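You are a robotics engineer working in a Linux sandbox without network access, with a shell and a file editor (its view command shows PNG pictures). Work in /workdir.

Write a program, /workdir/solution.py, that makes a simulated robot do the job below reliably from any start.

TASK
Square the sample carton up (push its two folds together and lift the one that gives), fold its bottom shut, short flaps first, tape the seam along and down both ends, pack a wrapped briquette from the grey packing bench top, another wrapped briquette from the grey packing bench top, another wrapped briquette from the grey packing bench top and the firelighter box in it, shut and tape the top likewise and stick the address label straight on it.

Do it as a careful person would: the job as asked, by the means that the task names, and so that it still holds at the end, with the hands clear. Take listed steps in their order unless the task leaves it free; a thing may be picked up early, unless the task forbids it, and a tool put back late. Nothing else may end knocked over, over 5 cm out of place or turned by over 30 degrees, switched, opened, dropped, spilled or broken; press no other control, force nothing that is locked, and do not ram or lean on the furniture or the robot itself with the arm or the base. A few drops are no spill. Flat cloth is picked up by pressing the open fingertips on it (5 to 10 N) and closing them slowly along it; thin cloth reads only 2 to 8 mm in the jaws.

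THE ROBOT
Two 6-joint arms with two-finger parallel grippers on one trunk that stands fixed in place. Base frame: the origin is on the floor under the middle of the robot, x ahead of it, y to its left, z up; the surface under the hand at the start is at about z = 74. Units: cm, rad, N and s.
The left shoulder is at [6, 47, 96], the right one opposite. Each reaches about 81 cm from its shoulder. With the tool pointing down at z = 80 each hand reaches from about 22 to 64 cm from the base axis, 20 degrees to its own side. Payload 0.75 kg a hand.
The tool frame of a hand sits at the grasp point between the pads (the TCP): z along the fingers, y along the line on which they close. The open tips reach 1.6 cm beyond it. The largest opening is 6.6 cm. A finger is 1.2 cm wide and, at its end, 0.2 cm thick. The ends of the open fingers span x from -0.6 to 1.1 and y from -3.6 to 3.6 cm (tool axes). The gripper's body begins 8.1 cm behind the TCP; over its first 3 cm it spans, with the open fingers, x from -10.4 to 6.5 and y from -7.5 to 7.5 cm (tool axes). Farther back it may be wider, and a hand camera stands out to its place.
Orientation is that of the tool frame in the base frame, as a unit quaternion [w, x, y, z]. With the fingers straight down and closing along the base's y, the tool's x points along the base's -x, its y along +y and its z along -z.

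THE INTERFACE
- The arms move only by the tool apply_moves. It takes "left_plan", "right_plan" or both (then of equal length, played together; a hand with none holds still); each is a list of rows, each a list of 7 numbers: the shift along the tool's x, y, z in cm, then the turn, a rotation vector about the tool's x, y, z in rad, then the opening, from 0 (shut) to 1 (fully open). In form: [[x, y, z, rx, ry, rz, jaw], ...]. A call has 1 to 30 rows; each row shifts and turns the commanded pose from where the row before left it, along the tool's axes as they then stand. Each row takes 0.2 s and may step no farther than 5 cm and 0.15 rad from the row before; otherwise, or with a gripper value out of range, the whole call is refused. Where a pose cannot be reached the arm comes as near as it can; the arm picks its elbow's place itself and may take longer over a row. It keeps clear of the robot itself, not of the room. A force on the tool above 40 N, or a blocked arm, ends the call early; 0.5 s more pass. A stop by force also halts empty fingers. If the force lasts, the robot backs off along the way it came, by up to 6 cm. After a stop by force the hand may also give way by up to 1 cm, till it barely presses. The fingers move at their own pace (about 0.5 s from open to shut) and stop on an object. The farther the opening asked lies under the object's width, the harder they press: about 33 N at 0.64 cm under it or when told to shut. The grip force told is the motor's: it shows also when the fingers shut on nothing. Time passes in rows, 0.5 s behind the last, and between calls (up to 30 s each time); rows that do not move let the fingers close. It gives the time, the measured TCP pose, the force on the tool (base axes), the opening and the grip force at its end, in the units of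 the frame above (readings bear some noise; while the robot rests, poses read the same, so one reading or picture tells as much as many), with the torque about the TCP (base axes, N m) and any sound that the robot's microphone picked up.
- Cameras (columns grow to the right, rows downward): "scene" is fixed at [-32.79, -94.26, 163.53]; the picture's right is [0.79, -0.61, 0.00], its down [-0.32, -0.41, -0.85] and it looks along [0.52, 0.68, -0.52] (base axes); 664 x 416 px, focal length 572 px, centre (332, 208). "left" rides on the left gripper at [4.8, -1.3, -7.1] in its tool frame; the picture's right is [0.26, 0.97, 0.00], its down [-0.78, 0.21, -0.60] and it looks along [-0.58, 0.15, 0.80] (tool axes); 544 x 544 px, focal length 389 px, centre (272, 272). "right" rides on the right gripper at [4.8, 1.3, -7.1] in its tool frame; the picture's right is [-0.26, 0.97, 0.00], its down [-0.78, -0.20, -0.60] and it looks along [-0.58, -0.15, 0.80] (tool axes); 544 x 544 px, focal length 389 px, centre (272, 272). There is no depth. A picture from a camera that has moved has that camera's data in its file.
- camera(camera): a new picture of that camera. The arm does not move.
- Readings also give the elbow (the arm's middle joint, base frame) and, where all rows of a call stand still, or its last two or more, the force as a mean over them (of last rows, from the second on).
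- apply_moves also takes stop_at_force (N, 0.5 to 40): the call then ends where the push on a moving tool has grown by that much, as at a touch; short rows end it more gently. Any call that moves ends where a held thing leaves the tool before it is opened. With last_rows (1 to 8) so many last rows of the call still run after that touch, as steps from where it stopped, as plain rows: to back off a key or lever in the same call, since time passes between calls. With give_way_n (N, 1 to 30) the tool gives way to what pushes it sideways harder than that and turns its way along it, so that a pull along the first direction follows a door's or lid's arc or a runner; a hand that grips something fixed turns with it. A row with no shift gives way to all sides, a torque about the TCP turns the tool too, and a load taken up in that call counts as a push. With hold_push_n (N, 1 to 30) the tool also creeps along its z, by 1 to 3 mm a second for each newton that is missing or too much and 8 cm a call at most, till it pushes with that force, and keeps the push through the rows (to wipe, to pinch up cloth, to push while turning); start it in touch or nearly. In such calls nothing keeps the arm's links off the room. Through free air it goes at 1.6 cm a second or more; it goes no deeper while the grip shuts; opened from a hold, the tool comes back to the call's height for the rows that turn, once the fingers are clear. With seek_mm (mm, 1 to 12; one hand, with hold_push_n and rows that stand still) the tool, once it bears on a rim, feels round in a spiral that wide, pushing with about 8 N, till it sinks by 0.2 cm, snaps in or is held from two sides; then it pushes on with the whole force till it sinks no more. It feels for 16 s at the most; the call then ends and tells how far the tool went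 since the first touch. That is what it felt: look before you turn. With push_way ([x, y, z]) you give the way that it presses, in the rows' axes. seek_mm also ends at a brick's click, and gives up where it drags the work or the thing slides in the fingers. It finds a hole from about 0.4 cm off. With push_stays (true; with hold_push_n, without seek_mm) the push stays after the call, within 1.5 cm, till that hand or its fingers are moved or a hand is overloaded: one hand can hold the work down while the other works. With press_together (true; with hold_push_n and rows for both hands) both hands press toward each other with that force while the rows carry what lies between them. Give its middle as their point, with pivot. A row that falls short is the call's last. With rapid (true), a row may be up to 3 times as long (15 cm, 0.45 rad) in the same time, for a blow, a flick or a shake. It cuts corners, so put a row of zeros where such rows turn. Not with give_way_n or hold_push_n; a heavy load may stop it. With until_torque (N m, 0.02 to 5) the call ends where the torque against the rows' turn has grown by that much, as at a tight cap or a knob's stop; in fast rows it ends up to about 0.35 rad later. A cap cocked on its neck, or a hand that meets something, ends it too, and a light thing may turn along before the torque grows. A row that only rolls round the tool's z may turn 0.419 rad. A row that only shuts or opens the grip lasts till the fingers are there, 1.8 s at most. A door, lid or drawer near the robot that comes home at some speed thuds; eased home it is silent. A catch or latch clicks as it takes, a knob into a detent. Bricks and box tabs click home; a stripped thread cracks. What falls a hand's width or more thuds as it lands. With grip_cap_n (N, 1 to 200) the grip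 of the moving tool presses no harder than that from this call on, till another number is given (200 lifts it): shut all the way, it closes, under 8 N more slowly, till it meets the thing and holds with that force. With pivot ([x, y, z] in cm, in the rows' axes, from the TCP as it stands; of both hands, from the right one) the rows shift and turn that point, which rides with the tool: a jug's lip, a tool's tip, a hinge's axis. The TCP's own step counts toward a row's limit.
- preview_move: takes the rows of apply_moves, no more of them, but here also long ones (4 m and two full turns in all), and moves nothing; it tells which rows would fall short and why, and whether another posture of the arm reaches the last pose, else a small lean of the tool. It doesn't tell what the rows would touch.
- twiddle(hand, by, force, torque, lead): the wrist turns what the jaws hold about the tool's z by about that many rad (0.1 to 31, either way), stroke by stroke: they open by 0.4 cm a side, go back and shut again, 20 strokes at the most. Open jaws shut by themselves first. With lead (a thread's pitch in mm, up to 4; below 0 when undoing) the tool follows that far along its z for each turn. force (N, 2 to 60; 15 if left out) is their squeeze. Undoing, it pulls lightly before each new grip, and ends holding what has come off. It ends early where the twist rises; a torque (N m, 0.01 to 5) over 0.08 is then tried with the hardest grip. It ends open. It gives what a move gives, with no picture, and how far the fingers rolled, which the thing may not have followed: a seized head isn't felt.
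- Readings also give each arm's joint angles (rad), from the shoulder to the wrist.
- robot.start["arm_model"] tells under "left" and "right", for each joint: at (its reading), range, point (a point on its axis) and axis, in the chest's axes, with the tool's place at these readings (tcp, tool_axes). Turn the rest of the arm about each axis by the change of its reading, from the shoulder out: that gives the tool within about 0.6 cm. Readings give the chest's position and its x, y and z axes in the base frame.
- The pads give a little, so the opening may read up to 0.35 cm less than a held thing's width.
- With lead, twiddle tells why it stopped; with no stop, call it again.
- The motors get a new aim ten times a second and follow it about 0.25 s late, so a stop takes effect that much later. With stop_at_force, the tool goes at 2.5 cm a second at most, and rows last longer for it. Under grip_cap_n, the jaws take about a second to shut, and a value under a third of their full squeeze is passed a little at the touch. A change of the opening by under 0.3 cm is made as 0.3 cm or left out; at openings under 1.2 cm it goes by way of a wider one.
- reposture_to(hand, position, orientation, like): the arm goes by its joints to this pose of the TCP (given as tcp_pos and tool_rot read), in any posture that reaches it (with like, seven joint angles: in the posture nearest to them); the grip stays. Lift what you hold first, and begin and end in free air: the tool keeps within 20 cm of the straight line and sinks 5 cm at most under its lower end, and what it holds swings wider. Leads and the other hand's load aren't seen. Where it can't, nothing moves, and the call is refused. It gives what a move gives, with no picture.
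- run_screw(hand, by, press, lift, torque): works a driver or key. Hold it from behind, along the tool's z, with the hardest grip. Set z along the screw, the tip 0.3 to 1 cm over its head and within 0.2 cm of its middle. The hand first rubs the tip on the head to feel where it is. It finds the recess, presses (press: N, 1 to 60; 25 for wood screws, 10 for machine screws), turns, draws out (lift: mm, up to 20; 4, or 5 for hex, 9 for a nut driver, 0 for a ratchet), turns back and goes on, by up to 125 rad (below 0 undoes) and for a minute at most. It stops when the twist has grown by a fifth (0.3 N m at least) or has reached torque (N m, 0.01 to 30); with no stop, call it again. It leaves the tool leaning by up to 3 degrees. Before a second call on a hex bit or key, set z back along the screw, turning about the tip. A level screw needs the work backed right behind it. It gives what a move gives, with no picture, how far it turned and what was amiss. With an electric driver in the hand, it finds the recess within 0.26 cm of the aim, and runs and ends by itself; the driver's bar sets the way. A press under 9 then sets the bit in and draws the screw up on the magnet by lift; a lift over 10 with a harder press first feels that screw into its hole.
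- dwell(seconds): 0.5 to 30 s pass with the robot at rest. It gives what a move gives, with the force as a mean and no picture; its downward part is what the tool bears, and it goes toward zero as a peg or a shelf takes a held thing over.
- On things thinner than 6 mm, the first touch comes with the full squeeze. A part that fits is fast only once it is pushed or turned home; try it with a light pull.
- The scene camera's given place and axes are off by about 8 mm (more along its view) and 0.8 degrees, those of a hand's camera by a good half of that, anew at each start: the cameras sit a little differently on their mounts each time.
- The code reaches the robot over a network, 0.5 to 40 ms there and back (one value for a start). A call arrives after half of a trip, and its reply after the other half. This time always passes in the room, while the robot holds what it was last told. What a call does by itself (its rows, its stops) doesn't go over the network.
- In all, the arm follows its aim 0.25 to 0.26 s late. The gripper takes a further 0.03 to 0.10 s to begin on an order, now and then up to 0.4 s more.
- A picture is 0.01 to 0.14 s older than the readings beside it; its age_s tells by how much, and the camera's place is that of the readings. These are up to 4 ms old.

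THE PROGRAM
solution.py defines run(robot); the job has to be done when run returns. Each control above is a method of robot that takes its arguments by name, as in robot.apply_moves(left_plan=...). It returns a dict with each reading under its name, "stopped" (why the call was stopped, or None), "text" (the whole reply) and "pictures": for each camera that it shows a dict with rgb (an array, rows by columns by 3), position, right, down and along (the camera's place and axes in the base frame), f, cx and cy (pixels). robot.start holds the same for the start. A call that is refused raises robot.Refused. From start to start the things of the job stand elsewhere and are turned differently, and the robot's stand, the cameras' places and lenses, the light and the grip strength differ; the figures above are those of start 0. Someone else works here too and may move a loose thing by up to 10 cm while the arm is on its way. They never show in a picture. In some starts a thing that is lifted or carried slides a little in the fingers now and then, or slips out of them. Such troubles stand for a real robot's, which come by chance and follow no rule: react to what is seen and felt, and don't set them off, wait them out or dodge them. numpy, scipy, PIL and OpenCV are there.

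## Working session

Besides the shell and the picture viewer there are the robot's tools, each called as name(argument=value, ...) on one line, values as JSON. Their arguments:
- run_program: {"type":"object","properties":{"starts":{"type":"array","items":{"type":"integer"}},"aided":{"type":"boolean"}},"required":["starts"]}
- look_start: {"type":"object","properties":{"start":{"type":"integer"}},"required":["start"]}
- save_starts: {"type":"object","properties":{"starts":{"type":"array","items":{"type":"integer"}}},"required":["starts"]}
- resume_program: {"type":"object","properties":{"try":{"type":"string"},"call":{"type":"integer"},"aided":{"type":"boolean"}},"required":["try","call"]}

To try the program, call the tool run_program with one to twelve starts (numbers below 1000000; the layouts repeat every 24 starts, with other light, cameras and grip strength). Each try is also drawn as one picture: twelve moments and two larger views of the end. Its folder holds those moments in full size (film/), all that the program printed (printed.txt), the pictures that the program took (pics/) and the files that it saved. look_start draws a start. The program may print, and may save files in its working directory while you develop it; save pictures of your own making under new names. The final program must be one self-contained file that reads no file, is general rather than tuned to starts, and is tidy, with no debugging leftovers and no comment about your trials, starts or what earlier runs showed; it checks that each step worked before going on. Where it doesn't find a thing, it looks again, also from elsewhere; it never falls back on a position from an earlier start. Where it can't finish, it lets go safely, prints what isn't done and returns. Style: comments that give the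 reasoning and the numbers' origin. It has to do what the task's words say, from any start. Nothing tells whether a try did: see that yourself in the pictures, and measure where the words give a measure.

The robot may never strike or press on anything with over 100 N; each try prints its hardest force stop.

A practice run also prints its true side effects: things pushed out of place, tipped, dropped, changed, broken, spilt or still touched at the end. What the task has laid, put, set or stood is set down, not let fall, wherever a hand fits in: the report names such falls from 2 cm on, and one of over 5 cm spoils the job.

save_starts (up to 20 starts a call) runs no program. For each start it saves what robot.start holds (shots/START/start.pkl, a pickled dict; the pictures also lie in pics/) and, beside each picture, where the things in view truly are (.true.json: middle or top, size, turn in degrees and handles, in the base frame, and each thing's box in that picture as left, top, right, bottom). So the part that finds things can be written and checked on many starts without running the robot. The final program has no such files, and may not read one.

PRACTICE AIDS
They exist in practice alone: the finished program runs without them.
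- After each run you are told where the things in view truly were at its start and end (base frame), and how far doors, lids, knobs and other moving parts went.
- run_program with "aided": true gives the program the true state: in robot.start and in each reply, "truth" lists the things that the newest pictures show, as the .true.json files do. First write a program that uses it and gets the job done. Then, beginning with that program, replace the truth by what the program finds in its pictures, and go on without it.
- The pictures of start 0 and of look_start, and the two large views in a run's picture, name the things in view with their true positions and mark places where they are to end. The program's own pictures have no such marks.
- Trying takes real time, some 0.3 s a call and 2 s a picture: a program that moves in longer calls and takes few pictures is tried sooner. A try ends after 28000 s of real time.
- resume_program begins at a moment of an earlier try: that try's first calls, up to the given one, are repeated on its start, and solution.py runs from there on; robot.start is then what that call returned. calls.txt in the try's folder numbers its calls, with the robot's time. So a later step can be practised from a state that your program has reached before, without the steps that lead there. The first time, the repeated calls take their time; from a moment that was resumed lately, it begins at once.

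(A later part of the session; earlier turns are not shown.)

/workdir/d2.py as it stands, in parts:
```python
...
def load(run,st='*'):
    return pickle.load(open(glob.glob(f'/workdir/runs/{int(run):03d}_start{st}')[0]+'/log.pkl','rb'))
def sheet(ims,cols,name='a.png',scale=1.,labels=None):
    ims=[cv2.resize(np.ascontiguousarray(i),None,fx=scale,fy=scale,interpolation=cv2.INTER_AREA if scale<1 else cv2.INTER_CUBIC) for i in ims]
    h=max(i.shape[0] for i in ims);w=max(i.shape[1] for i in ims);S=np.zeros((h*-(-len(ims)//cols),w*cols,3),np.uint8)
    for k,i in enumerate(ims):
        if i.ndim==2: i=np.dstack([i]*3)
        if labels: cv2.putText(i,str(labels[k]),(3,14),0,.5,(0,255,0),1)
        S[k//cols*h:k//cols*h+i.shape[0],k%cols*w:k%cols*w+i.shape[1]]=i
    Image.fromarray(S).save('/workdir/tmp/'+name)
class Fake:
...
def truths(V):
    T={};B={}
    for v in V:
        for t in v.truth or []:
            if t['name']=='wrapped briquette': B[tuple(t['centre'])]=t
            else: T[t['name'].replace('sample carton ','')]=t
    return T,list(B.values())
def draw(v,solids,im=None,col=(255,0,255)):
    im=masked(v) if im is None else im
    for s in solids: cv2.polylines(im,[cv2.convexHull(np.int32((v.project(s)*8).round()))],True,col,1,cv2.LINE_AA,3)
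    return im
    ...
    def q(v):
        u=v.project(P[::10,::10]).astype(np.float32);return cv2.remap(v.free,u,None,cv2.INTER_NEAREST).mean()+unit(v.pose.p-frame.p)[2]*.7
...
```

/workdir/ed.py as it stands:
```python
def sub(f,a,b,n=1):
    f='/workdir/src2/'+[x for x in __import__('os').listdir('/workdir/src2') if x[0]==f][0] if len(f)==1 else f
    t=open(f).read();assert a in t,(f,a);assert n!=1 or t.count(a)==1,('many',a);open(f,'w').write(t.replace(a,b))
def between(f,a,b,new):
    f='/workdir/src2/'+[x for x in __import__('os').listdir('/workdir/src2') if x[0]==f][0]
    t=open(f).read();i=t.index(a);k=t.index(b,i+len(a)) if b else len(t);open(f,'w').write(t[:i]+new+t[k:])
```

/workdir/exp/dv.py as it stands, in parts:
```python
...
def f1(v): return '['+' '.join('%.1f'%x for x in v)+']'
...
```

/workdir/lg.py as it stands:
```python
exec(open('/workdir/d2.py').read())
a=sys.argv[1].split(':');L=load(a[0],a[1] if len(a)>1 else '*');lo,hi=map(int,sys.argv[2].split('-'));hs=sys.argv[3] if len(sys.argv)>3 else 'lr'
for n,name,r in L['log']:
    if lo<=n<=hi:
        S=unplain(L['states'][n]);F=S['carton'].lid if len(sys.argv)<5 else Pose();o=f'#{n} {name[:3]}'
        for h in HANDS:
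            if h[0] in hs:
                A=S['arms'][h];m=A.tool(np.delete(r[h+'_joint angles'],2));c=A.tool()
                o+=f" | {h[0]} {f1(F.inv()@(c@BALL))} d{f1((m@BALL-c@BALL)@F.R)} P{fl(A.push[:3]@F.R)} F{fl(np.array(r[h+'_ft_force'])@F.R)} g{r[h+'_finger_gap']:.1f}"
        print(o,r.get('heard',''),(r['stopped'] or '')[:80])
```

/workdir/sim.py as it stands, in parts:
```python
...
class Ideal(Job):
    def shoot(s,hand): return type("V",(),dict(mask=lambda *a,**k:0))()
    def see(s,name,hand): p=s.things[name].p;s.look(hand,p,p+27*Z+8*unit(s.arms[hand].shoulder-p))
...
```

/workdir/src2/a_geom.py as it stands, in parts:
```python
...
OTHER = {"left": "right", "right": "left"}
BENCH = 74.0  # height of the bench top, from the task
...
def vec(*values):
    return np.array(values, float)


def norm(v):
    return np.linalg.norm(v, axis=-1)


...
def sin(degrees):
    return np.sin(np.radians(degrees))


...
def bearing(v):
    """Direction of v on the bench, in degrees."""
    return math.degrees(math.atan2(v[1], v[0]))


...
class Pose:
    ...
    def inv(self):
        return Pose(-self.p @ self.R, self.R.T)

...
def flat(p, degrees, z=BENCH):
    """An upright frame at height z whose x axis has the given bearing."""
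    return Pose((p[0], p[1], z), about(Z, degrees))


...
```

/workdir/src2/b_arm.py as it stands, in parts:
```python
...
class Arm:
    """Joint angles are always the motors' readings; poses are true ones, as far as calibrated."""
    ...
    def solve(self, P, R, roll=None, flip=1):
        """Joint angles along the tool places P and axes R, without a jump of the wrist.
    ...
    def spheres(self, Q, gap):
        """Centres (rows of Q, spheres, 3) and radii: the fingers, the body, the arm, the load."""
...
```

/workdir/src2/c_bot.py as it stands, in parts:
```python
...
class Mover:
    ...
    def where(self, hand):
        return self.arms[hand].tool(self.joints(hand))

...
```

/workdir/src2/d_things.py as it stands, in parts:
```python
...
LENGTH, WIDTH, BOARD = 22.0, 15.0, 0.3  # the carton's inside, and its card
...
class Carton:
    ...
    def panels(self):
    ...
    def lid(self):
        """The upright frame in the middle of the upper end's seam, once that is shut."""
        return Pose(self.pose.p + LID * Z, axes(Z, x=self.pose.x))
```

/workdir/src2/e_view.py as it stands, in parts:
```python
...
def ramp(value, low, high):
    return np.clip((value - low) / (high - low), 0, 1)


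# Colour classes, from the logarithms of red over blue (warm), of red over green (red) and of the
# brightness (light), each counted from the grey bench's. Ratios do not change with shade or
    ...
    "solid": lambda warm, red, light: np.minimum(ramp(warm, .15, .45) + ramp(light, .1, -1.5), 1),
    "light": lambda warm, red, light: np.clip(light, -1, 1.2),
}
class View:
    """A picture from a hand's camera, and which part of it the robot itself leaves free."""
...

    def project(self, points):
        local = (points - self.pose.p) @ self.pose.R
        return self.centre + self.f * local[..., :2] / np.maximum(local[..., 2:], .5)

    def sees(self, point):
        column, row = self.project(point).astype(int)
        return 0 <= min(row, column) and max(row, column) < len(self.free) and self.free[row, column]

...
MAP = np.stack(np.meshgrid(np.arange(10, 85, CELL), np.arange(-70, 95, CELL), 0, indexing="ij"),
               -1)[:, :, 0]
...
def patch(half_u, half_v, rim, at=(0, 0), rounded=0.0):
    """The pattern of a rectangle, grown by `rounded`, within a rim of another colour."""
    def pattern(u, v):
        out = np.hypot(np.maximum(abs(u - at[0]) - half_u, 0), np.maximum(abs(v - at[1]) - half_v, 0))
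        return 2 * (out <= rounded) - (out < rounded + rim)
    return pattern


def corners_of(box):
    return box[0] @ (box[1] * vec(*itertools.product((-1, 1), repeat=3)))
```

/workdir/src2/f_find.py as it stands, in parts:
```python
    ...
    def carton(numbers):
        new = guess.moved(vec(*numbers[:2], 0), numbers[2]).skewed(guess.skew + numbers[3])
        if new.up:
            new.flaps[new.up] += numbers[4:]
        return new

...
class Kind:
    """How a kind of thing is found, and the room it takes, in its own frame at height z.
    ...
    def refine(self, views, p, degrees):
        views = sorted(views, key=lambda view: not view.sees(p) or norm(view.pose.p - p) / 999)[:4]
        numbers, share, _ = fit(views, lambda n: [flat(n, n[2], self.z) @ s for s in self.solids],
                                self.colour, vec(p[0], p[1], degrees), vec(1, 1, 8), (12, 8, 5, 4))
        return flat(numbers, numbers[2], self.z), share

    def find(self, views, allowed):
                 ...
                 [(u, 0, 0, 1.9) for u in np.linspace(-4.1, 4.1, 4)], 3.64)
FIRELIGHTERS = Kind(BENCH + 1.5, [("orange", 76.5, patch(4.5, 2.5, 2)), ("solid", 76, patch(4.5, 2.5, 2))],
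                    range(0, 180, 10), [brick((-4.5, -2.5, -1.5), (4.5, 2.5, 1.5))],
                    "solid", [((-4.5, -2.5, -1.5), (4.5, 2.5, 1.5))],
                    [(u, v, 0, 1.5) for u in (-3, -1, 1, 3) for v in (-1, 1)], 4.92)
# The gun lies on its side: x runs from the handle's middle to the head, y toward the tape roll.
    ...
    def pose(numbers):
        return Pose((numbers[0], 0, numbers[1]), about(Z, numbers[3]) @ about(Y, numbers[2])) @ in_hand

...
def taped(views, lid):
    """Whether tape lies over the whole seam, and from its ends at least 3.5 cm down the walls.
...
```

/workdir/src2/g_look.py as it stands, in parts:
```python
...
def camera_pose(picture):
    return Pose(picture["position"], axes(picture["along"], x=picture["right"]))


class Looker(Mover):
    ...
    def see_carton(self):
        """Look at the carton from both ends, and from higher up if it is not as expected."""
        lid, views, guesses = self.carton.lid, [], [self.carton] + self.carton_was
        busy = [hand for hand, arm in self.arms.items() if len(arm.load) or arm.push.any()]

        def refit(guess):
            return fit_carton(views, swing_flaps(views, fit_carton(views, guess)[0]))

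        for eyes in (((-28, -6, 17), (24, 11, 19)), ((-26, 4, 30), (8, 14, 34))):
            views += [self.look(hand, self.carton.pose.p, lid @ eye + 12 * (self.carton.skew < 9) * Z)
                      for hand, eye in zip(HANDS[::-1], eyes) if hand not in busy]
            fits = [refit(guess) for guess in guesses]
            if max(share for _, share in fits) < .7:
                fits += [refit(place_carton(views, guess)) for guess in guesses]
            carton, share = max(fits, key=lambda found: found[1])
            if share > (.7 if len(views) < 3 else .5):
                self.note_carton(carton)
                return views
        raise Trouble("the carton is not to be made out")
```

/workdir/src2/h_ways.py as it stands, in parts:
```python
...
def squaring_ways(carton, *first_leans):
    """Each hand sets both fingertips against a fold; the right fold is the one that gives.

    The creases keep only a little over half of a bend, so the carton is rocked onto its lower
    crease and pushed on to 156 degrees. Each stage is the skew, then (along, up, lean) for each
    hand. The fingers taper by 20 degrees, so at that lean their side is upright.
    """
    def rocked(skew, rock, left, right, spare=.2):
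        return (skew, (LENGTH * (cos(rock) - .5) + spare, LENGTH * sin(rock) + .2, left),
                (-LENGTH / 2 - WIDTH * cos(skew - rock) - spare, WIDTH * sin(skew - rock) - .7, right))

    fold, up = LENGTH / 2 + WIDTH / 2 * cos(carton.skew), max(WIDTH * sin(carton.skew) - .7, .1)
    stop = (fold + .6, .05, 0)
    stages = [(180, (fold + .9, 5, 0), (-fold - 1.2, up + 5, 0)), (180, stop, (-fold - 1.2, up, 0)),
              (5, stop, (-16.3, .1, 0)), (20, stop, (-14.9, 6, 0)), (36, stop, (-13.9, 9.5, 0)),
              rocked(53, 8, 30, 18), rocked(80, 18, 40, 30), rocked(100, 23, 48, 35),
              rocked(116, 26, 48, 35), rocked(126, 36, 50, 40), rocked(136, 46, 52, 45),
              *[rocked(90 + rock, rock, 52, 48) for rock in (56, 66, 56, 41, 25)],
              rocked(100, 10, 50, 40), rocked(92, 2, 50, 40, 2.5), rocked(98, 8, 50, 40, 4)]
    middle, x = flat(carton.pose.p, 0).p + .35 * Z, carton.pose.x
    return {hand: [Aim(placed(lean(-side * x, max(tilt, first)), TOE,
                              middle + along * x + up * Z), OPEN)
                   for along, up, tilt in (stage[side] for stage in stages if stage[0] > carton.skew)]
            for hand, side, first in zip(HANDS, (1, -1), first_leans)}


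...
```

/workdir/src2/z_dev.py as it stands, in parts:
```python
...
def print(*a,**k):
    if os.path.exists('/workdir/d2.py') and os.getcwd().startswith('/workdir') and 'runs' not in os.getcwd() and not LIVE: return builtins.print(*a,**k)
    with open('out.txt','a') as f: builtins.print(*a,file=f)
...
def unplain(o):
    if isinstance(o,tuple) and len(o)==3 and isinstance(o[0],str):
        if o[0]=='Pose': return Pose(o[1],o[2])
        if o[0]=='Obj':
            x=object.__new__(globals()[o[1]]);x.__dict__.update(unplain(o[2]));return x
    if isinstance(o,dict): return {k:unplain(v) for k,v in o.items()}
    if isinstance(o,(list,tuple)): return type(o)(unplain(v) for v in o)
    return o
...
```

```bash
cd /workdir; cat > tmp/ex.py <<'E'
# extract light-weight views of a batch for offline perception work
exec(open('/workdir/d2.py').read())
import os
run=int(sys.argv[1])
for d in sorted(glob.glob(f'runs/{run:03d}_start*')):
    st=d.split('start')[1];L=load(run,st);out=[]
    for p in L['pics']:
        S=L['states'][p['n']];out.append((p,{k:S.get(k) for k in('arms','things','carton','carton_was','k','held','packed')}))
    pickle.dump(out,open(f'tmp/P{run}_{st}.pkl','wb'))
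    ns=[n for n,S in L['states'].items() if S.get('k')==1]
    if ns:
        n=min(ns);S=dict(L['states'][n]);pickle.dump(([x[2] for x in L['log'] if x[0]<=n][-1],S),open(f'tmp/w{st}.pkl','wb'))
E
time ./py tmp/ex.py 77
cat >> d2.py <<'E'
def pv(p,S):
    arms=unplain(S['arms']);h=p['cam'];r=p['read'];q=lambda h:np.delete(r[h+'_joint angles'],2);o=OTHER[h];a=arms[h]
    T=camera_pose(p)@a.mount.inv();Q=Arm(h).solve(T.p[None],T.R[None],q(h)[3])[0]
    v=View(p,a,Q,r[h+'_finger_gap'],arms[o].spheres(q(o),r[o+'_finger_gap']));v.truth=p['truth'] or [];v.n=p['n'];v.S=S;v.k=S['k'] or 0;v.raw=p['rgb'];return v
def batch(run,sts='*'):
    for f in sorted(glob.glob(f'/workdir/tmp/P{run}_{sts}.pkl')): yield f.split('_')[-1][:-4],pickle.load(open(f,'rb'))
E
cat > tmp/bx.py <<'E'
exec(open('/workdir/d2.py').read())
ims=[];lab=[]
for st,P in batch(77):
    k=0
    for p,S in P:
        if S['k']!=11: continue
        t=[t for t in p['truth'] if t['name']=='firelighter box']
        if not t or t[0]['centre'][2]>76: continue
        v=pv(p,S);c=vec(*t[0]['centre'])
        if norm(v.pose.p-c)>33 or not v.sees(c) or k>1: continue
        u=v.project(c).astype(int);r=int(389*7/norm(v.pose.p-c));k+=1
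        ims.append(cv2.resize(cv2.getRectSubPix(v.raw,(2*r,2*r),(float(u[0]),float(u[1]))),(200,200)));lab.append(f'{st} {v.n}{p["cam"][0]}')
sheet(ims[:18],6,labels=lab)
E
./py tmp/bx.py
```

```text
real	0m3.801s
user	0m2.107s
sys	0m1.367s
```

View /workdir/tmp/a.png

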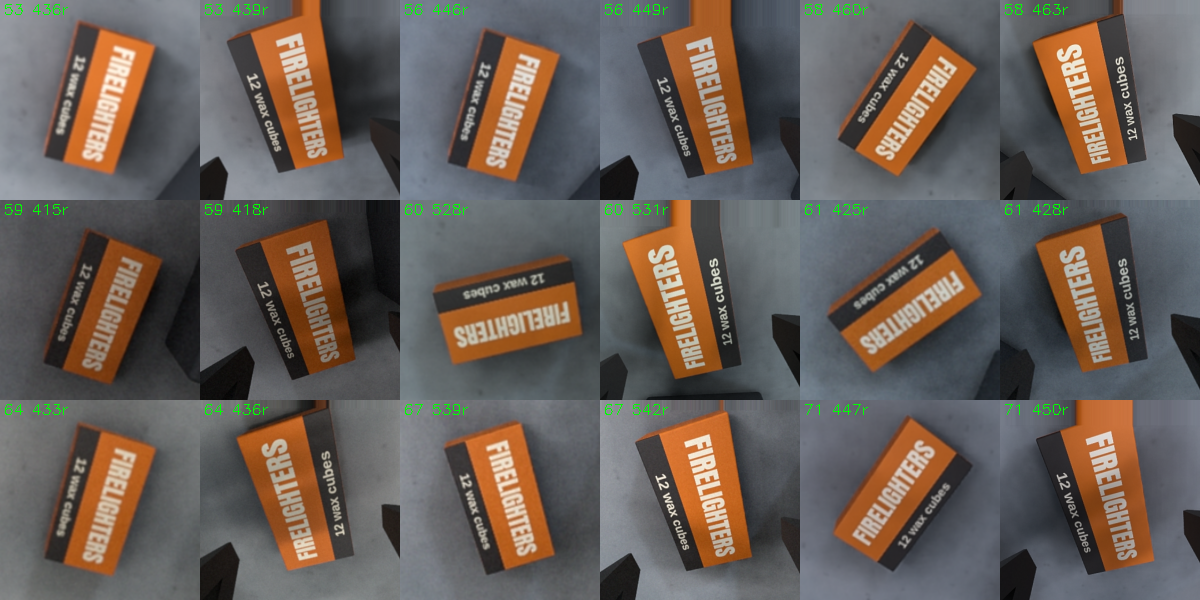

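```bash
cd /workdir; python3 - <<'E'
from ed import *
between('f','FIRELIGHTERS = Kind(','                    [(u, v, 0, 1.5)','''# The box has a dark stripe down one side of its top, which looks like shade; the rest is fitted.
FIRELIGHTERS = Kind(BENCH + 1.5, [("orange", 77, patch(4.5, 1.7, 1.5, (0, .8))), ("solid", 77, patch(4.5, 2.5, 1))],
                    range(0, 360, 10),
                    [vec(*[(u, v, w) for u in (-4.5, 4.5)
                           for v, w in ((-.95, 1.5), (2.5, 1.5), (2.5, -1.5), (.6, -1.5))])],
                    "orange", [((-4.5, -2.5, -1.5), (4.5, 2.5, 1.5))],
''')
E
cat > tmp/bx.py <<'E'
exec(open('/workdir/d2.py').read())
for st,P in batch(77):
    o=st
    for p,S in P:
        if S['k']!=11: continue
        t=[t for t in p['truth'] if t['name']=='firelighter box']
        if not t or t[0]['centre'][2]>76: continue
        v=pv(p,S);c=vec(*t[0]['centre']);T=flat(c,t[0]['yaw'],75.5);d=norm(v.pose.p-c)
        if d>33 or not v.sees(c): continue
        if d>20: e=FIRELIGHTERS.find([v],norm((MAP-c)[...,:2])<13);last=e;sh=FIRELIGHTERS.refine([v],e.p,bearing(e.x))[1] if e else 0
        else: e,sh=FIRELIGHTERS.refine([v],last.p,bearing(last.x))
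        o+=f' | {p["cam"][0]}{"" if d>20 else "*"} '+(f1([*(T.inv()@e.p)[:2],bearing((T.inv()@e).x)])+'%.1f'%sh if e else 'none')
    print(o)
E
./py tmp/bx.py
```

```text
53 | r [-0.0 -0.5 -1.1]0.8 | r* [-0.1 -0.5 -0.8]0.5 | l [0.2 1.3 -180.0]0.7 | l* [0.4 1.2 179.9]0.6
56 | r [0.4 -0.1 -0.3]0.8 | r* [0.3 0.0 0.2]0.8 | l [0.2 1.9 179.6]0.7 | l* [0.2 1.9 178.4]0.5 | l [0.2 1.9 179.5]0.6 | l* [0.2 1.9 178.6]0.6
58 | r [-0.2 1.8 -180.0]0.5 | r* [-0.2 1.7 -179.1]0.8 | l [0.1 -0.1 0.3]0.7 | l* [0.1 -0.2 -0.8]0.6
59 | r [0.6 -0.1 0.1]0.6 | r* [0.5 -0.1 -1.3]0.5 | l [0.4 1.8 179.3]0.7 | l* [0.6 1.9 178.9]0.5
60 | r [-0.4 2.3 -179.4]0.5 | r* [-0.2 2.1 -179.4]0.9 | l [-0.2 -0.6 0.8]0.8 | l* [-0.1 -0.7 -0.9]0.6
61 | r [-0.2 -0.1 -1.1]0.8 | r* [-0.1 -0.0 -0.5]0.6 | r [-0.0 -0.1 -0.2]0.7 | r* [-0.3 0.1 0.0]0.7 | l [0.2 -0.2 0.4]0.8 | l* [0.2 -0.2 -0.8]0.7 | r [0.1 -0.3 0.1]0.8 | l* [-0.1 -0.2 -0.6]0.8
64 | r [0.1 -0.4 -0.3]0.8 | r* [0.1 -0.4 0.0]0.7 | l [-0.3 1.4 179.4]0.6 | l* [-0.6 1.4 179.8]0.6
65
67 | r [-0.1 -0.0 -0.1]0.7 | r* [-0.0 0.1 0.0]0.6 | l [0.1 1.7 -179.1]0.5 | l* [0.2 1.4 -179.8]0.5
69
70
71 | r [0.3 0.1 0.3]0.8 | r* [0.1 0.1 0.6]0.8 | l [-0.2 1.2 179.4]0.6 | l* [0.3 1.2 -179.8]0.6
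```

```bash
cd /workdir; python3 - <<'E'
from ed import *
sub('f','("solid", 77, patch(4.5, 2.5, 1))','("printed", 77, patch(4.5, 2.5, 2))')
sub('e','''    "light": lambda''','''    "printed": lambda warm, red, light: ramp(blurred(abs(light - blurred(light))), .02, .08),
    "light": lambda''')
sub('e','''# Colour classes, from''','''def blurred(picture):
    return cv2.GaussianBlur(picture, (0, 0), 2.5)


# Colour classes, from''')
E
./py tmp/bx.py
cat > tmp/bx2.py <<'E'
exec(open('/workdir/d2.py').read())
for st,P in batch(77):
    n=sum(1 for p,S in P if not S['k']);A=P[n][1]['arms'];V=[pv(p,{**S,'arms':A}) for p,S in P[:n]];T,B=truths(V);t=T['firelighter box'];T=flat(t['centre'],t['yaw'],75.5)
    e=FIRELIGHTERS.find(V,(MAP[...,1]>-50)&(MAP[...,0]<60));print(st,f1([*(T.inv()@e.p)[:2],bearing((T.inv()@e).x)]) if e else None,end='; ')
E
./py tmp/bx2.py; for s in 58 60; do sed -n '/== 1 /,/== 3/p' runs/077_start$s/out.txt | grep -v repost| cut -c1-150; done; sed -n '/== 3 /,$p' runs/077_start69/out.txt | grep carton | cut -c1-150
```

```text
53 | r [-0.0 -0.5 -1.1]0.8 | r* [-0.1 -0.5 -0.8]0.5 | l [0.2 -0.3 0.3]0.8 | l* [0.4 -0.3 -0.5]0.8
56 | r [0.4 -0.1 -0.3]0.8 | r* [0.3 0.0 0.2]0.8 | l [0.2 0.2 -0.2]0.8 | l* [0.2 0.3 -1.6]0.5 | l [0.2 0.2 -0.1]0.8 | l* [0.2 0.4 -1.7]0.5
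58 | r [-0.1 0.1 0.2]0.7 | r* [-0.2 0.1 0.9]0.7 | l [0.1 -0.1 0.4]0.7 | l* [0.1 -0.2 -0.8]0.6
59 | r [0.6 -0.0 0.2]0.6 | r* [0.5 -0.1 -1.3]0.5 | l [0.4 0.2 -0.5]0.8 | l* [0.6 0.3 -1.1]0.6
60 | r [-0.4 0.6 0.2]0.8 | r* [-0.2 0.5 0.8]0.6 | l [-0.2 -0.6 0.8]0.8 | l* [-0.1 -0.7 -0.9]0.6
61 | r [-0.2 -0.1 -1.1]0.8 | r* [-0.1 -0.0 -0.5]0.6 | r [-0.0 -0.1 -0.2]0.7 | r* [-0.3 0.1 0.0]0.7 | l [0.1 -0.2 0.4]0.8 | l* [0.2 -0.2 -0.8]0.7 | r [0.1 -0.3 0.1]0.8 | l* [-0.1 -0.2 -0.6]0.8
64 | r [0.1 -0.4 -0.3]0.8 | r* [0.1 -0.4 0.0]0.7 | l [-0.3 -0.2 -0.2]0.8 | l* [-0.6 -0.1 -0.8]0.9
65
67 | r [-0.1 -0.0 -0.1]0.7 | r* [-0.0 0.1 0.0]0.6 | l [0.1 0.1 -0.0]0.8 | l* [0.2 -0.1 -2.0]0.5
69
70
71 | r [0.3 0.1 0.3]0.8 | r* [0.1 0.1 0.6]0.8 | l [-0.2 -0.4 0.0]0.8 | l* [0.3 -0.3 0.0]0.7
53 [-0.1 -0.4 -0.8]; 56 [0.4 0.0 -0.3]; 58 [-0.3 -0.0 0.6]; 59 [0.4 -0.1 0.1]; 60 [-0.2 0.5 0.6]; 61 [-0.1 -0.1 -2.0]; 64 None; 65 [-0.0 -0.3 -0.2]; 67 [-0.1 -0.2 0.4]; 69 [-0.2 -0.1 0.5]; 70 [-0.1 -0.8 0.2]; 71 [0.4 0.1 0.3]; == 1 make room @72 t=137.0
  #80 carton [34.3 14.1 90.2] 2 [0 0 0 0] sh 0.89 err [-0.2 0.1 -0.1 0.2] true 2 [nan 0 0 -0]
  #89 carton [34.5 13.9 80.9] 2 [0 0 0 0] sh 0.91 err [-0.2 0.1 -0.1 0.2] true 2 [0 0 0 -0]
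== 2 square the carton @89 t=175.6
  #95 carton [34.5 13.9 80.9] 2 [0 0 0 0] sh 0.93 err [-0.2 0.1 -0.1 0.2] true 2 [nan nan 0 -0]
  #108 carton [34.7 13.4 81.1] 2 [0 0 0 0] sh 0.94 err [-0.2 0.1 -0.0 0.3] true 2 [0 0 0 -0]
  !! #108  < wrapped square>
Trying to square the carton: the carton does not stay square.
  #116 carton [34.7 13.3 81.0] 2 [0 0 0 0] sh 0.92 err [-0.2 0.1 -0.0 0.2] true 2 [nan 0 0 -0]
  #129 carton [34.6 13.1 81.2] 88 [0 0 0 0] sh 0.89 err [-0.2 0.0 -0.1 0.2] true 88 [1 0 0 1]
== 3 fold the bottom's short flaps @129 t=264.1
== 1 make room @69 t=117.2
  #77 carton [37.1 20.3 53.5] 2 [0 0 0 0] sh 0.94 err [0.0 0.4 -0.1 0.4] true 2 [nan 0 0 -0]
  #85 carton [37.8 22.6 53.6] 2 [0 0 0 0] sh 0.94 err [0.0 0.4 -0.1 0.4] true 2 [0 0 0 -0]
  #94 carton [37.6 22.2 66.5] 2 [0 0 0 0] sh 0.95 err [-0.0 0.4 -0.1 0.5] true 2 [0 0 0 -0]
== 2 square the carton @94 t=173.7
  #100 carton [37.6 22.2 66.5] 2 [0 0 0 0] sh 0.94 err [-0.0 0.4 -0.1 0.5] true 2 [nan nan 0 -0]
  #113 carton [37.9 23.2 67.2] 2 [0 0 0 0] sh 0.93 err [-0.1 0.3 -0.0 0.4] true 2 [0 0 0 -0]
  !! #113  < wrapped square>
Trying to square the carton: the carton does not stay square.
  #121 carton [37.9 23.3 67.2] 2 [0 0 0 0] sh 0.94 err [-0.0 0.4 -0.0 0.4] true 2 [0 0 0 -0]
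  #135 carton [38.2 23.3 67.6] 88 [0 0 0 0] sh 0.82 err [-0.1 0.3 -0.1 0.3] true 88 [0 0 0 -0]
== 3 fold the bottom's short flaps @135 t=264.5
  #153 carton [37.5 27.3 82.2] 88 [0 0 0 0] sh 0.78 err [0.1 -0.0 -0.1 0.2] true 88 [nan 0 0 -0]
  #167 carton [34.6 23.1 66.7] 97 [2 2 3 1] sh 0.77 err [0.1 0.0 0.0 -0.3] true 95 [1 0 0 -0]
  #178 carton [34.8 23.3 63.0] 89 [2 58 -0 24] sh 0.75 err [0.1 -0.0 0.0 0.2] true 88 [0 55 -0 46]
  #186 carton [34.7 23.4 63.2] 89 [2 58 -0 24] sh 0.79 err [0.0 0.1 0.0 0.3] true 88 [0 55 -0 46]
  #196 carton [34.8 23.4 63.2] 88 [2 59 -0 18] sh 0.77 err [0.0 0.0 0.0 0.4] true 88 [0 57 -0 49]
  #204 carton [34.8 23.4 63.2] 89 [2 59 -0 18] sh 0.78 err [0.0 0.1 0.0 0.4] true 88 [0 57 -0 49]
  #214 carton [34.8 23.5 63.2] 88 [2 61 -0 24] sh 0.76 err [0.1 0.0 0.0 0.3] true 88 [0 59 -0 51]
```

```bash
cd /workdir; ./py lg.py 77:58 96-103 lr w | cut -c1-170; echo; ./py lg.py 77:58 117-124 lr w| cut -c1-170; echo; ./py lg.py 77:60 101-107 lr w| cut -c1-170; cat > tmp/cv.py <<'E'
exec(open('/workdir/d2.py').read())
# cv.py run:start call : the views of one see_carton with the estimate drawn
a=sys.argv[1].split(':');(st,P),=batch(int(a[0]),a[1]);ims=[]
for n in map(int,sys.argv[2:]):
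    k=[p['n'] for p,S in P].index(n);C=unplain(P[min(k+1,len(P)-1)][1]['carton'])
    for p,S in P[k-1:k+1]: v=pv(p,S);ims.append(draw(v,[corners_of(b) for b in C.panels()],v.raw.copy()))
sheet(ims,2 if len(ims)<3 else 4,scale=1 if len(ims)<3 else .7)
E
./py tmp/cv.py 77:69 186
```

```text
#96 app | l [37.7 33.6 79.7] d[0.0 0.2 -0.0] P[0 0 0] F[-1 0 1] g6.6 | r [36.2 -7.7 101.7] d[-0.2 -0.0 0.2] P[0 0 0] F[-2 -2 -1] g6.6  
#97 app | l [37.7 33.6 79.7] d[-0.0 0.1 -0.1] P[0 0 0] F[0 -0 2] g6.6 | r [31.3 -6.2 79.8] d[-0.0 -0.0 0.1] P[0 0 0] F[1 -0 1] g6.6  
#98 app | l [37.1 29.7 76.1] d[-0.2 0.2 -0.3] P[0 0 0] F[-0 0 -3] g6.6 | r [31.6 -4.1 84.3] d[-0.2 -0.1 -0.2] P[0 0 0] F[3 4 -1] g6.6  
#99 app | l [35.5 20.0 89.1] d[0.1 0.1 -0.2] P[0 0 0] F[-0 0 -2] g6.6 | r [32.6 2.1 88.6] d[-0.1 -0.1 -0.3] P[0 0 0] F[3 4 -2] g6.6  
#100 app | l [34.3 12.7 94.5] d[0.0 0.1 -0.2] P[0 0 0] F[0 -0 -2] g6.6 | r [32.6 2.1 88.5] d[-0.1 -0.0 -0.2] P[0 0 0] F[2 4 -2] g6.6  
#101 app | l [36.4 25.7 77.7] d[0.1 -0.0 0.0] P[0 0 0] F[-2 -0 2] g6.6 | r [32.6 1.7 88.6] d[-0.0 0.1 -0.0] P[0 0 0] F[2 3 -2] g6.6  
#102 app | l [37.0 29.1 77.5] d[-0.3 -0.0 -0.2] P[0 0 0] F[3 -1 -3] g6.6 | r [32.0 -1.7 88.6] d[-0.1 -0.2 -0.2] P[0 0 0] F[3 4 -1] g6.6  
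#103 app | l [37.0 29.1 77.5] d[-0.3 0.1 -0.1] P[0 0 0] F[2 1 -4] g6.6 | r [36.1 -6.4 98.6] d[-0.1 -0.1 0.3] P[0 0 0] F[-3 -3 -0] g6.6  

#117 app | l [37.8 33.1 79.7] d[-0.1 0.2 -0.1] P[0 0 0] F[0 0 2] g6.6 | r [36.4 -8.2 101.7] d[0.1 0.1 0.1] P[0 0 0] F[-4 -2 -1] g6.6  
#118 app | l [37.8 33.1 79.7] d[-0.2 0.2 -0.1] P[0 0 0] F[-0 0 1] g6.6 | r [31.5 -6.7 79.8] d[-0.0 0.1 0.1] P[0 0 0] F[0 0 1] g6.6  
#119 app | l [37.2 29.2 76.1] d[0.5 1.9 -0.5] P[0 0 0] F[1 9 -5] g6.6 | r [31.8 -4.6 84.3] d[0.9 -1.2 -0.6] P[0 0 0] F[3 -5 -0] g6.6  
#120 app | l [35.6 19.5 89.1] d[0.1 0.4 -0.1] P[0 0 0] F[0 1 -2] g6.6 | r [32.8 1.6 88.6] d[0.2 0.0 0.8] P[0 0 0] F[2 1 3] g6.6  
#121 app | l [34.5 12.2 94.5] d[2.9 3.0 0.1] P[0 0 0] F[2 19 6] g6.6 | r [32.8 1.6 88.5] d[2.0 -2.3 -0.5] P[0 0 0] F[-2 -20 -3] g6.6  
#122 app | l [36.5 25.2 77.7] d[0.1 0.1 0.0] P[0 0 0] F[-2 0 2] g6.6 | r [32.7 1.2 88.6] d[0.1 0.2 0.5] P[0 0 0] F[2 2 2] g6.6  
#123 app | l [37.1 28.6 77.5] d[-0.1 0.1 -0.2] P[0 0 0] F[2 -1 -4] g6.6 | r [32.2 -2.2 88.6] d[-0.2 -0.2 -0.1] P[0 0 0] F[3 3 -2] g6.6  
#124 app | l [37.1 28.6 77.5] d[-0.1 0.2 -0.2] P[0 0 0] F[2 -1 -3] g6.6 | r [36.3 -6.9 98.6] d[-0.1 0.0 0.1] P[0 0 0] F[-4 -3 -1] g6.6  

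#101 app | l [45.6 40.6 79.7] d[-0.2 0.1 0.1] P[0 0 0] F[-0 0 2] g6.5 | r [33.7 0.3 102.1] d[-0.0 -0.1 -0.4] P[0 0 0] F[4 4 2] g6.5  
#102 app | l [45.6 40.6 79.7] d[-0.1 0.1 0.1] P[0 0 0] F[-1 1 2] g6.5 | r [29.5 3.6 79.8] d[0.1 0.0 0.2] P[0 0 0] F[0 -0 1] g6.5  
#103 app | l [44.0 36.9 76.1] d[-0.2 0.0 -0.0] P[0 0 0] F[4 -0 -2] g6.5 | r [30.3 5.6 84.3] d[-0.2 0.0 -0.5] P[0 0 0] F[3 7 -1] g6.5  
#104 app | l [40.0 27.9 89.1] d[-0.1 -0.0 -0.1] P[0 0 0] F[4 0 -1] g6.5 | r [32.8 11.3 88.6] d[0.1 -0.1 -0.6] P[0 0 0] F[3 6 -2] g6.5  
#105 app | l [37.1 21.1 94.5] d[-0.2 0.1 -0.1] P[0 0 0] F[4 -0 -1] g6.5 | r [32.8 11.3 88.5] d[0.0 0.1 -0.4] P[0 0 0] F[2 5 -1] g6.5  
#106 app | l [42.4 33.2 77.7] d[0.1 0.0 0.3] P[0 0 0] F[-3 0 3] g6.5 | r [32.7 10.9 88.6] d[0.1 -0.0 -0.4] P[0 0 0] F[2 5 -1] g6.5  
#107 app | l [43.7 36.4 77.5] d[-0.2 0.1 0.1] P[0 0 0] F[-0 -0 -3] g6.5 | r [31.3 7.8 88.6] d[-0.0 0.0 -0.6] P[0 0 0] F[3 5 -1] g6.5  
```

View /workdir/tmp/a.png

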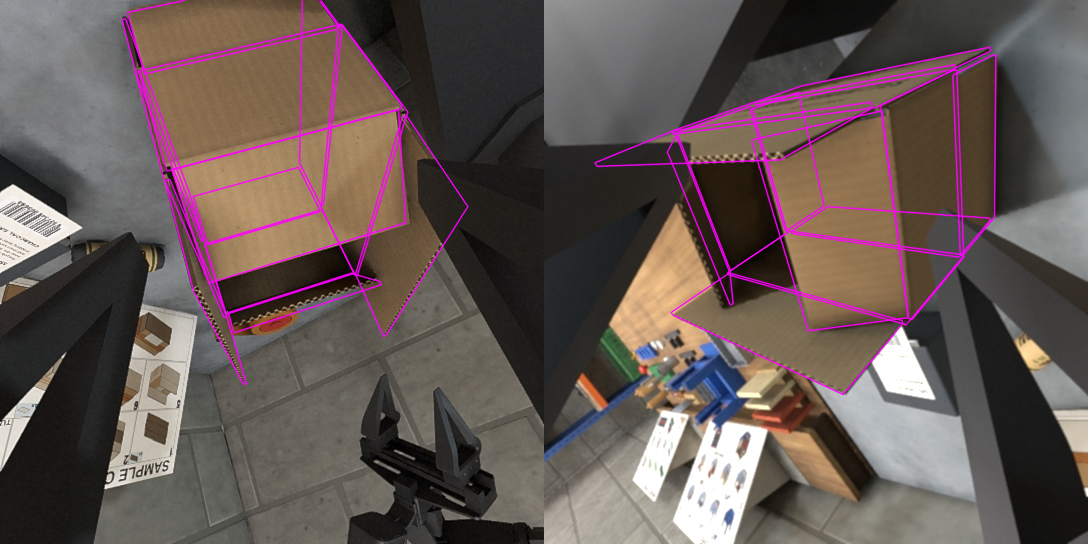

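```bash
cd /workdir; python3 - <<'E'
from ed import *
sub('e','''    def project(self, points):''','''    def leave_out_right_of(self, y):
        """Mask the rays that pass over a line across the bench."""
        rows, columns = np.indices(self.free.shape)
        rays = np.dstack([columns - self.centre[0], rows - self.centre[1], 0 * rows + self.f])
        self.free[rays @ (np.cross(X, vec(0, y, BENCH) - self.pose.p) @ self.pose.R) < 0] = 0

    def project(self, points):''')
sub('g','''            fits = [refit(guess) for guess in guesses]
''','''            for view in views:  # the wooden bench has the colour of card
                view.leave_out_right_of(MAP[self.usable, 1].min())
            fits = [refit(guess) for guess in guesses]
''')
sub('h',"max(WIDTH * sin(carton.skew) - .7, .1)","max(WIDTH * sin(carton.skew) - .7, -.2)")
sub('h',"stop = (fold + .6, .05, 0)","stop = (fold + .6, -.15, 0)")
sub('h',"(-16.3, .1, 0)","(-16, -.2, 0)")
s=open('sim.py').read().replace("dict(mask=lambda *a,**k:0)","dict(mask=lambda *a,**k:0,leave_out_right_of=lambda *a:0)");open('sim.py','w').write(s)
E
cat unf.py; for s in 60 67; do sed -n '/== 5 /,/== 7/p' runs/077_start$s/out.txt | grep -v repost| cut -c1-150; done
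```

```text
# unf.py RUN[:start] CALL ... : the lid and both end walls unfolded, from the last two hand pictures up to CALL
exec(open('/workdir/d2.py').read())
def unfolded(run,st,call,res=.06,stats=False):
    j=jobat(run,call+1 if call+1 in load(run,st)['states'] else call,st);V=mkviews(run,st,j,lambda p:call-12<p['n']<=call)[-2:];lid=j.carton.lid
    u,v=np.meshgrid(np.arange(-21.3,21.3,res),np.arange(8,-8,-res));P=lid@np.stack([np.clip(u,-11.3,11.3),v,-np.maximum(abs(u)-11.3,0)],-1)
    ims=[cv2.remap(w.rgb,np.float32(w.project(P)),None,cv2.INTER_LINEAR) for w in V];im=np.where((u<0)[...,None],*ims)
    if stats:
        for w,I in zip(V,ims):
            l=np.log(I+6);warm=l[...,0]-l[...,2]-w.arm.cast[0];red=l[...,0]-l[...,1]-w.arm.cast[1]
            for a,b in((-14,-12.5),(-8,-4),(4,8),(12.5,14)): m=(u>a)&(u<b);print(w.arm.hand,a,*[(f1(np.median(I[k],0)),'%.2f %.2f'%(np.median(warm[k]),np.median(red[k]))) for k in(m&(abs(v)<1),m&(abs(abs(v)-5.5)<1))])
    im=np.uint8(255*np.clip(im/np.percentile(im,99),0,1)**.6)
    for x in range(-20,21):
        c=int((np.sign(x)*(abs(x)+.3*(abs(x)>10))+21.3)/res);im[:(14 if abs(x) in(0,11,16) else 5),c]=(0,0,255)
    im[len(im)//2,::12]=(0,0,255);return im
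if __name__=='__main__':
    A=sys.argv[1:];st='-s' in A;A=[a for a in A if a!='-s']
    sheet([unfolded(r.split(':')[0],(r.split(':')+['*'])[1],int(c),stats=st) for r,c in zip(A[::2],A[1::2])],1 if len(A)<5 else 2,labels=A[::2])
== 5 tack the bottom shut @246 t=527.5
  #252 carton [33.5 20.2 64.7] 88 [53 97 55 101] sh 0.82 err [-0.0 0.4 0.0 0.1] true 87 [53 98 53 97]
  #255 tape gun [31.4 46.7 22.6] err [-0.4 0.3 0.6]
   in hand [0.5 0.8 -0.5] [-0.0 0.3 2.8]
#270 l [ 34.3  23.3 110.7] d [-0.1 -0.1 -0.6] r0.8 F [-0. -0.  4.] g 2.16  {'heard': 'rip'}
#272 l [ 42.2  40.1 108.9] d [ 0.1  0.3 -0.1] r1.5 F [-1. -0. -3.] g 2.16  {'heard': 'rip, rip, rip'}
#273 l [45.2 46.4 97.7] d [-0.1  0.3 -0.2] r0.9 F [ 5.  6. -5.] g 2.16  {'heard': 'rip'}
#274 l [45.3 46.5 96.6] d [-0.3  0.  -0.3] r0.8 F [-0.  4. -2.] g 2.16  {'heard': 'rip'}
#275 l [45.3 46.5 94.9] d [-0.2  0.  -0.3] r0.4 F [ 1.  5. -1.] g 2.16  {'heard': 'rip'}
#280 l [ 42.2  39.9 102.6] d [ 0.   0.4 -0.2] r0.6 F [ 5.  5. -6.] g 2.24  {'heard': 'snap'}
  #286 carton [33.4 20.1 64.9] 87 [90 97 90 101] sh 0.83 err [-0.1 0.4 0.0 0.1] true 87 [90 98 90 97]
== 6 tape the bottom @286 t=607.6
  #289 carton [33.4 20.1 65.0] 87 [90 97 90 101] sh 0.84 err [-0.1 0.4 0.0 0.1] true 87 [90 98 90 97]
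   in hand [0.6 0.8 -0.6] [-0.0 0.4 2.8]
#302 l [ 26.3   6.  111.5] d [ 0.2 -0.  -0.4] r1.7 F [ 0. -4. -6.] g 2.16  {'heard': 'rip, rip'}
#303 l [ 28.3  10.3 111.2] d [ 0.4  0.3 -0.2] r1.7 F [-0.  0.  7.] g 2.16  {'heard': 'rip'}
#304 l [ 36.7  28.2 111.1] d [ 0.1  0.3 -0.1] r0.5 F [ 3. -3.  3.] g 2.16  {'heard': 'rip, rip, rip, rip, rip'}
#305 l [ 44.3  44.5 105.4] d [ 0.3  0.4 -0.3] r1.1 F [-2. -2. -4.] g 2.16  {'heard': 'rip'}
#306 l [45.3 46.7 98.1] d [ 0.   0.2 -0.5] r1.3 F [ 6.  6. -7.] g 2.16  {'heard': 'rip'}
#308 l [45.4 46.8 95.5] d [-0.  -0.  -0.3] r0.4 F [ 2.  5. -1.] g 2.16  {'heard': 'rip'}
#314 l [ 41.9  39.4 103.6] d [ 0.3  0.5 -0.2] r0.6 F [ 5.  5. -5.] g 2.21  {'heard': 'snap'}
  #328 carton [33.3 20.1 65.8] 88 [90 97 90 101] sh 0.79 err [-0.0 0.4 0.0 -0.1] true 87 [90 98 90 97]
  !! #328  < wrapped tape>
Trying to tape the bottom: the tape is not all along the seam and down both ends.
  #336 carton [33.3 20.1 65.7] 88 [90 97 90 101] sh 0.81 err [0.0 0.4 0.0 -0.1] true 87 [90 98 90 97]
  #339 tape gun [31.9 46.9 22.9] err [-0.4 0.3 0.9]
   in hand [0.7 0.7 -0.5] [-0.0 0.2 2.4]
#358 l [ 26.1   5.3 111.5] d [ 0.  -0.1 -0.2] r1.6 F [-1. -5. -5.] g 2.16  {'heard': 'rip'}
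#359 l [ 28.3  10.1 111.2] d [ 0.1  0.  -0.3] r1.5 F [-1. -2.  6.] g 2.16  {'heard': 'rip'}
#360 l [ 36.4  28.1 111. ] d [-0.   0.1 -0.2] r1.0 F [ 2. -3.  3.] g 2.16  {'heard': 'rip, rip, rip, rip, rip'}
#361 l [ 43.8  44.5 105.4] d [ 0.1  0.1 -0.1] r1.4 F [-2. -0. -3.] g 2.16  {'heard': 'rip'}
#362 l [44.8 46.7 98. ] d [-0.1 -0.1 -0.1] r1.7 F [ 4.  6. -5.] g 2.16  {'heard': 'rip'}
#364 l [44.7 46.6 95.1] d [-0.2  0.1 -0. ] r0.5 F [ 3.  6. -2.] g 2.16  {'heard': 'rip'}
#365 l [ 43.   42.7 100.6] d [ 0.   0.2 -0.3] r0.8 F [ 4.  5. -6.] g 2.21  {'heard': 'rip'}
#369 l [ 41.7  39.9 102.8] d [ 0.   0.1 -0.2] r0.6 F [ 5.  4. -6.] g 2.24  {'heard': 'snap'}
  #383 carton [32.9 19.9 68.0] 88 [90 96 90 101] sh 0.77 err [-0.0 0.4 0.0 -0.0] true 87 [90 98 90 97]
== 7 turn the carton over and open its top @383 t=852.7
== 5 tack the bottom shut @208 t=464.9
  #214 carton [36.7 18.2 68.0] 90 [53 86 53 84] sh 0.80 err [0.1 0.0 0.0 -0.5] true 89 [53 97 53 97]
  #217 tape gun [35.2 53.3 -8.9] err [0.0 -0.1 0.1]
   in hand [0.2 0.9 0.1] [0.0 -0.2 3.2]
#232 l [ 37.   21.5 110.5] d [ 0.1 -0.  -0.6] r1.3 F [-0. -0.  3.] g 2.16  {'heard': 'rip'}
#233 l [ 44.   38.7 108.6] d [ 0.3 -0.1 -0.1] r1.5 F [ 0. -1. -2.] g 2.16  {'heard': 'rip, rip, rip'}
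#234 l [46.5 45.  97.6] d [ 0.1  0.3 -0. ] r0.8 F [ 4.  6. -6.] g 2.16  {'heard': 'rip'}
#235 l [46.6 45.3 96.5] d [-0.  -0.   0.1] r0.4 F [ 1.  4. -0.] g 2.16  {'heard': 'rip'}
#236 l [46.6 45.3 94.6] d [ 0.1 -0.   0. ] r0.3 F [ 0.  6. -1.] g 2.16  {'heard': 'rip'}
#241 l [ 43.9  38.6 102.1] d [ 0.2  0.3 -0. ] r0.7 F [ 6.  5. -6.] g 2.24  {'heard': 'snap'}
  #247 carton [36.5 18.3 67.8] 89 [90 85 90 83] sh 0.87 err [0.0 0.0 0.0 -0.5] true 89 [91 98 91 100]
== 6 tape the bottom @247 t=544.1
  #250 carton [36.5 18.3 67.8] 89 [90 85 90 83] sh 0.86 err [0.0 0.0 0.0 -0.5] true 89 [91 98 91 100]
   in hand [0.3 0.9 -1.6] [-0.1 5.0 3.1]
#262 l [ 29.7   4.  111.2] d [ 0.2 -0.1 -0.2] r1.7 F [ 1. -6. -5.] g 2.16  {'heard': 'rip'}
#263 l [ 31.5   8.4 110.9] d [ 0.3  0.1 -0.2] r1.6 F [-0. -1.  4.] g 2.16  {'heard': 'snap, rip'}
#264 l [ 38.9  26.6 110.8] d [ 0.1  0.  -0.3] r1.6 F [ 2. -4.  0.] g 2.16  {'heard': 'rip, rip, rip, rip, rip'}
#265 l [ 45.8  43.4 105. ] d [0.1 0.  0.1] r1.4 F [-2. -0. -4.] g 2.16  {'heard': 'rip'}
#266 l [46.6 45.3 98.1] d [ 0.2  0.3 -0.2] r1.2 F [ 5.  8. -6.] g 2.16  {'heard': 'rip'}
#268 l [46.7 45.6 95.3] d [ 0.2 -0.  -0. ] r0.4 F [ 1.  6. -0.] g 2.16  {'heard': 'rip'}
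#274 l [ 43.6  38.1 103.3] d [ 0.3  0.3 -0.2] r0.5 F [ 5.  4. -6.] g 2.21  {'heard': 'snap'}
  #288 carton [36.4 18.2 68.7] 90 [90 82 90 83] sh 0.83 err [0.1 0.1 0.0 -0.3] true 89 [91 97 91 100]
  !! #288  < wrapped tape>
Trying to tape the bottom: the tape is not all along the seam and down both ends.
  #296 carton [36.4 18.2 68.7] 90 [90 83 90 84] sh 0.85 err [0.1 0.1 0.0 -0.3] true 89 [91 97 91 100]
  #299 tape gun [35.0 52.9 -8.7] err [0.0 -0.1 -0.7]
   in hand [0.2 0.9 0.2] [0.0 -0.5 3.2]
#318 l [ 29.8   3.9 111.1] d [ 0.2 -0.1 -0.5] r1.7 F [-0. -4. -5.] g 2.16  {'heard': 'rip'}
#319 l [ 31.5   8.3 110.8] d [ 0.2  0.2 -0. ] r1.4 F [ 1. -1.  7.] g 2.16  {'heard': 'rip'}
#320 l [ 38.7  26.6 110.9] d [-0.2  0.2 -0.3] r0.9 F [ 3. -3.  2.] g 2.16  {'heard': 'rip, rip, rip, rip, rip'}
#321 l [ 45.2  43.5 105.2] d [-0.1  0.2 -0.3] r1.3 F [-4. -2. -4.] g 2.16  {'heard': 'rip'}
#322 l [46.  45.4 98.2] d [-0.1  0.3 -0.2] r0.9 F [ 3.  6. -4.] g 2.16  {'heard': 'rip'}
#323 l [46.1 45.6 97.1] d [-0.1 -0.2  0. ] r4.0 F [0. 5. 2.] g 2.16  {'heard': 'rip'}
#333 l [ 46.3  46.3 114.4] d [ 0.   0.  -0.1] r0.7 F [ 1.  1. -6.] g 2.16  {'heard': 'snap, rip, snap'}
  #346 carton [36.2 18.0 70.0] 90 [90 83 90 83] sh 0.83 err [0.1 0.1 0.0 -0.3] true 89 [90 97 91 100]
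== 7 turn the carton over and open its top @346 t=791.9
```

```bash
cd /workdir; cat > tapes.py <<'E'
# tapes.py RUN [starts glob]: every tape check of a batch, unfolded
exec(open('/workdir/d2.py').read())
import re
def unfolded(V,lid,res=.09):
    u,v=np.meshgrid(np.arange(-21.3,21.3,res),np.arange(7,-7,-res));P=lid@np.stack([np.clip(u,-11.3,11.3),v,-np.maximum(abs(u)-11.3,0)],-1)
    ims=[cv2.remap(w.rgb,np.float32(w.project(P)),None,cv2.INTER_LINEAR) for w in V];im=np.where((u<0)[...,None],*ims)
    for m in (u<-11.3,(u>=-11.3)&(u<0),(u>=0)&(u<11.3),u>=11.3): im[m]/=np.percentile(im[m],97)
    im=np.uint8(255*np.clip(im,0,1)**.8)
    for x in range(-20,21):
        c=int((np.sign(x)*(abs(x)+.3*(abs(x)>10))+21.3)/res);im[-(12 if abs(x) in(0,11,16) else 4):,c]=(0,0,255)
    im[len(im)//2,::12]=(0,0,255);return im
ims=[];lab=[];run=int(sys.argv[1])
for st,P in batch(run,*sys.argv[2:]):
    N=[p['n'] for p,S in P];T=open(f'runs/{run:03d}_start{st}/out.txt').read()
    for m in re.finditer(r'#(\d+) carton[^\n]*\n(== 7 |== 16 |  !! #\d+  < wrapped tape>)',T):
        k=N.index(int(m[1]));V=[pv(*x) for x in P[k-1:k+1]];lid=unplain(P[min(k+1,len(P)-1)][1]['carton']).lid
        ims.append(unfolded(V,lid));lab.append(f'{st} {m[1]} {m[2][2:5]} {taped(V,lid)}')
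sheet(ims,3,labels=lab)
E
./py tapes.py 77
```

```text
(no output)
```

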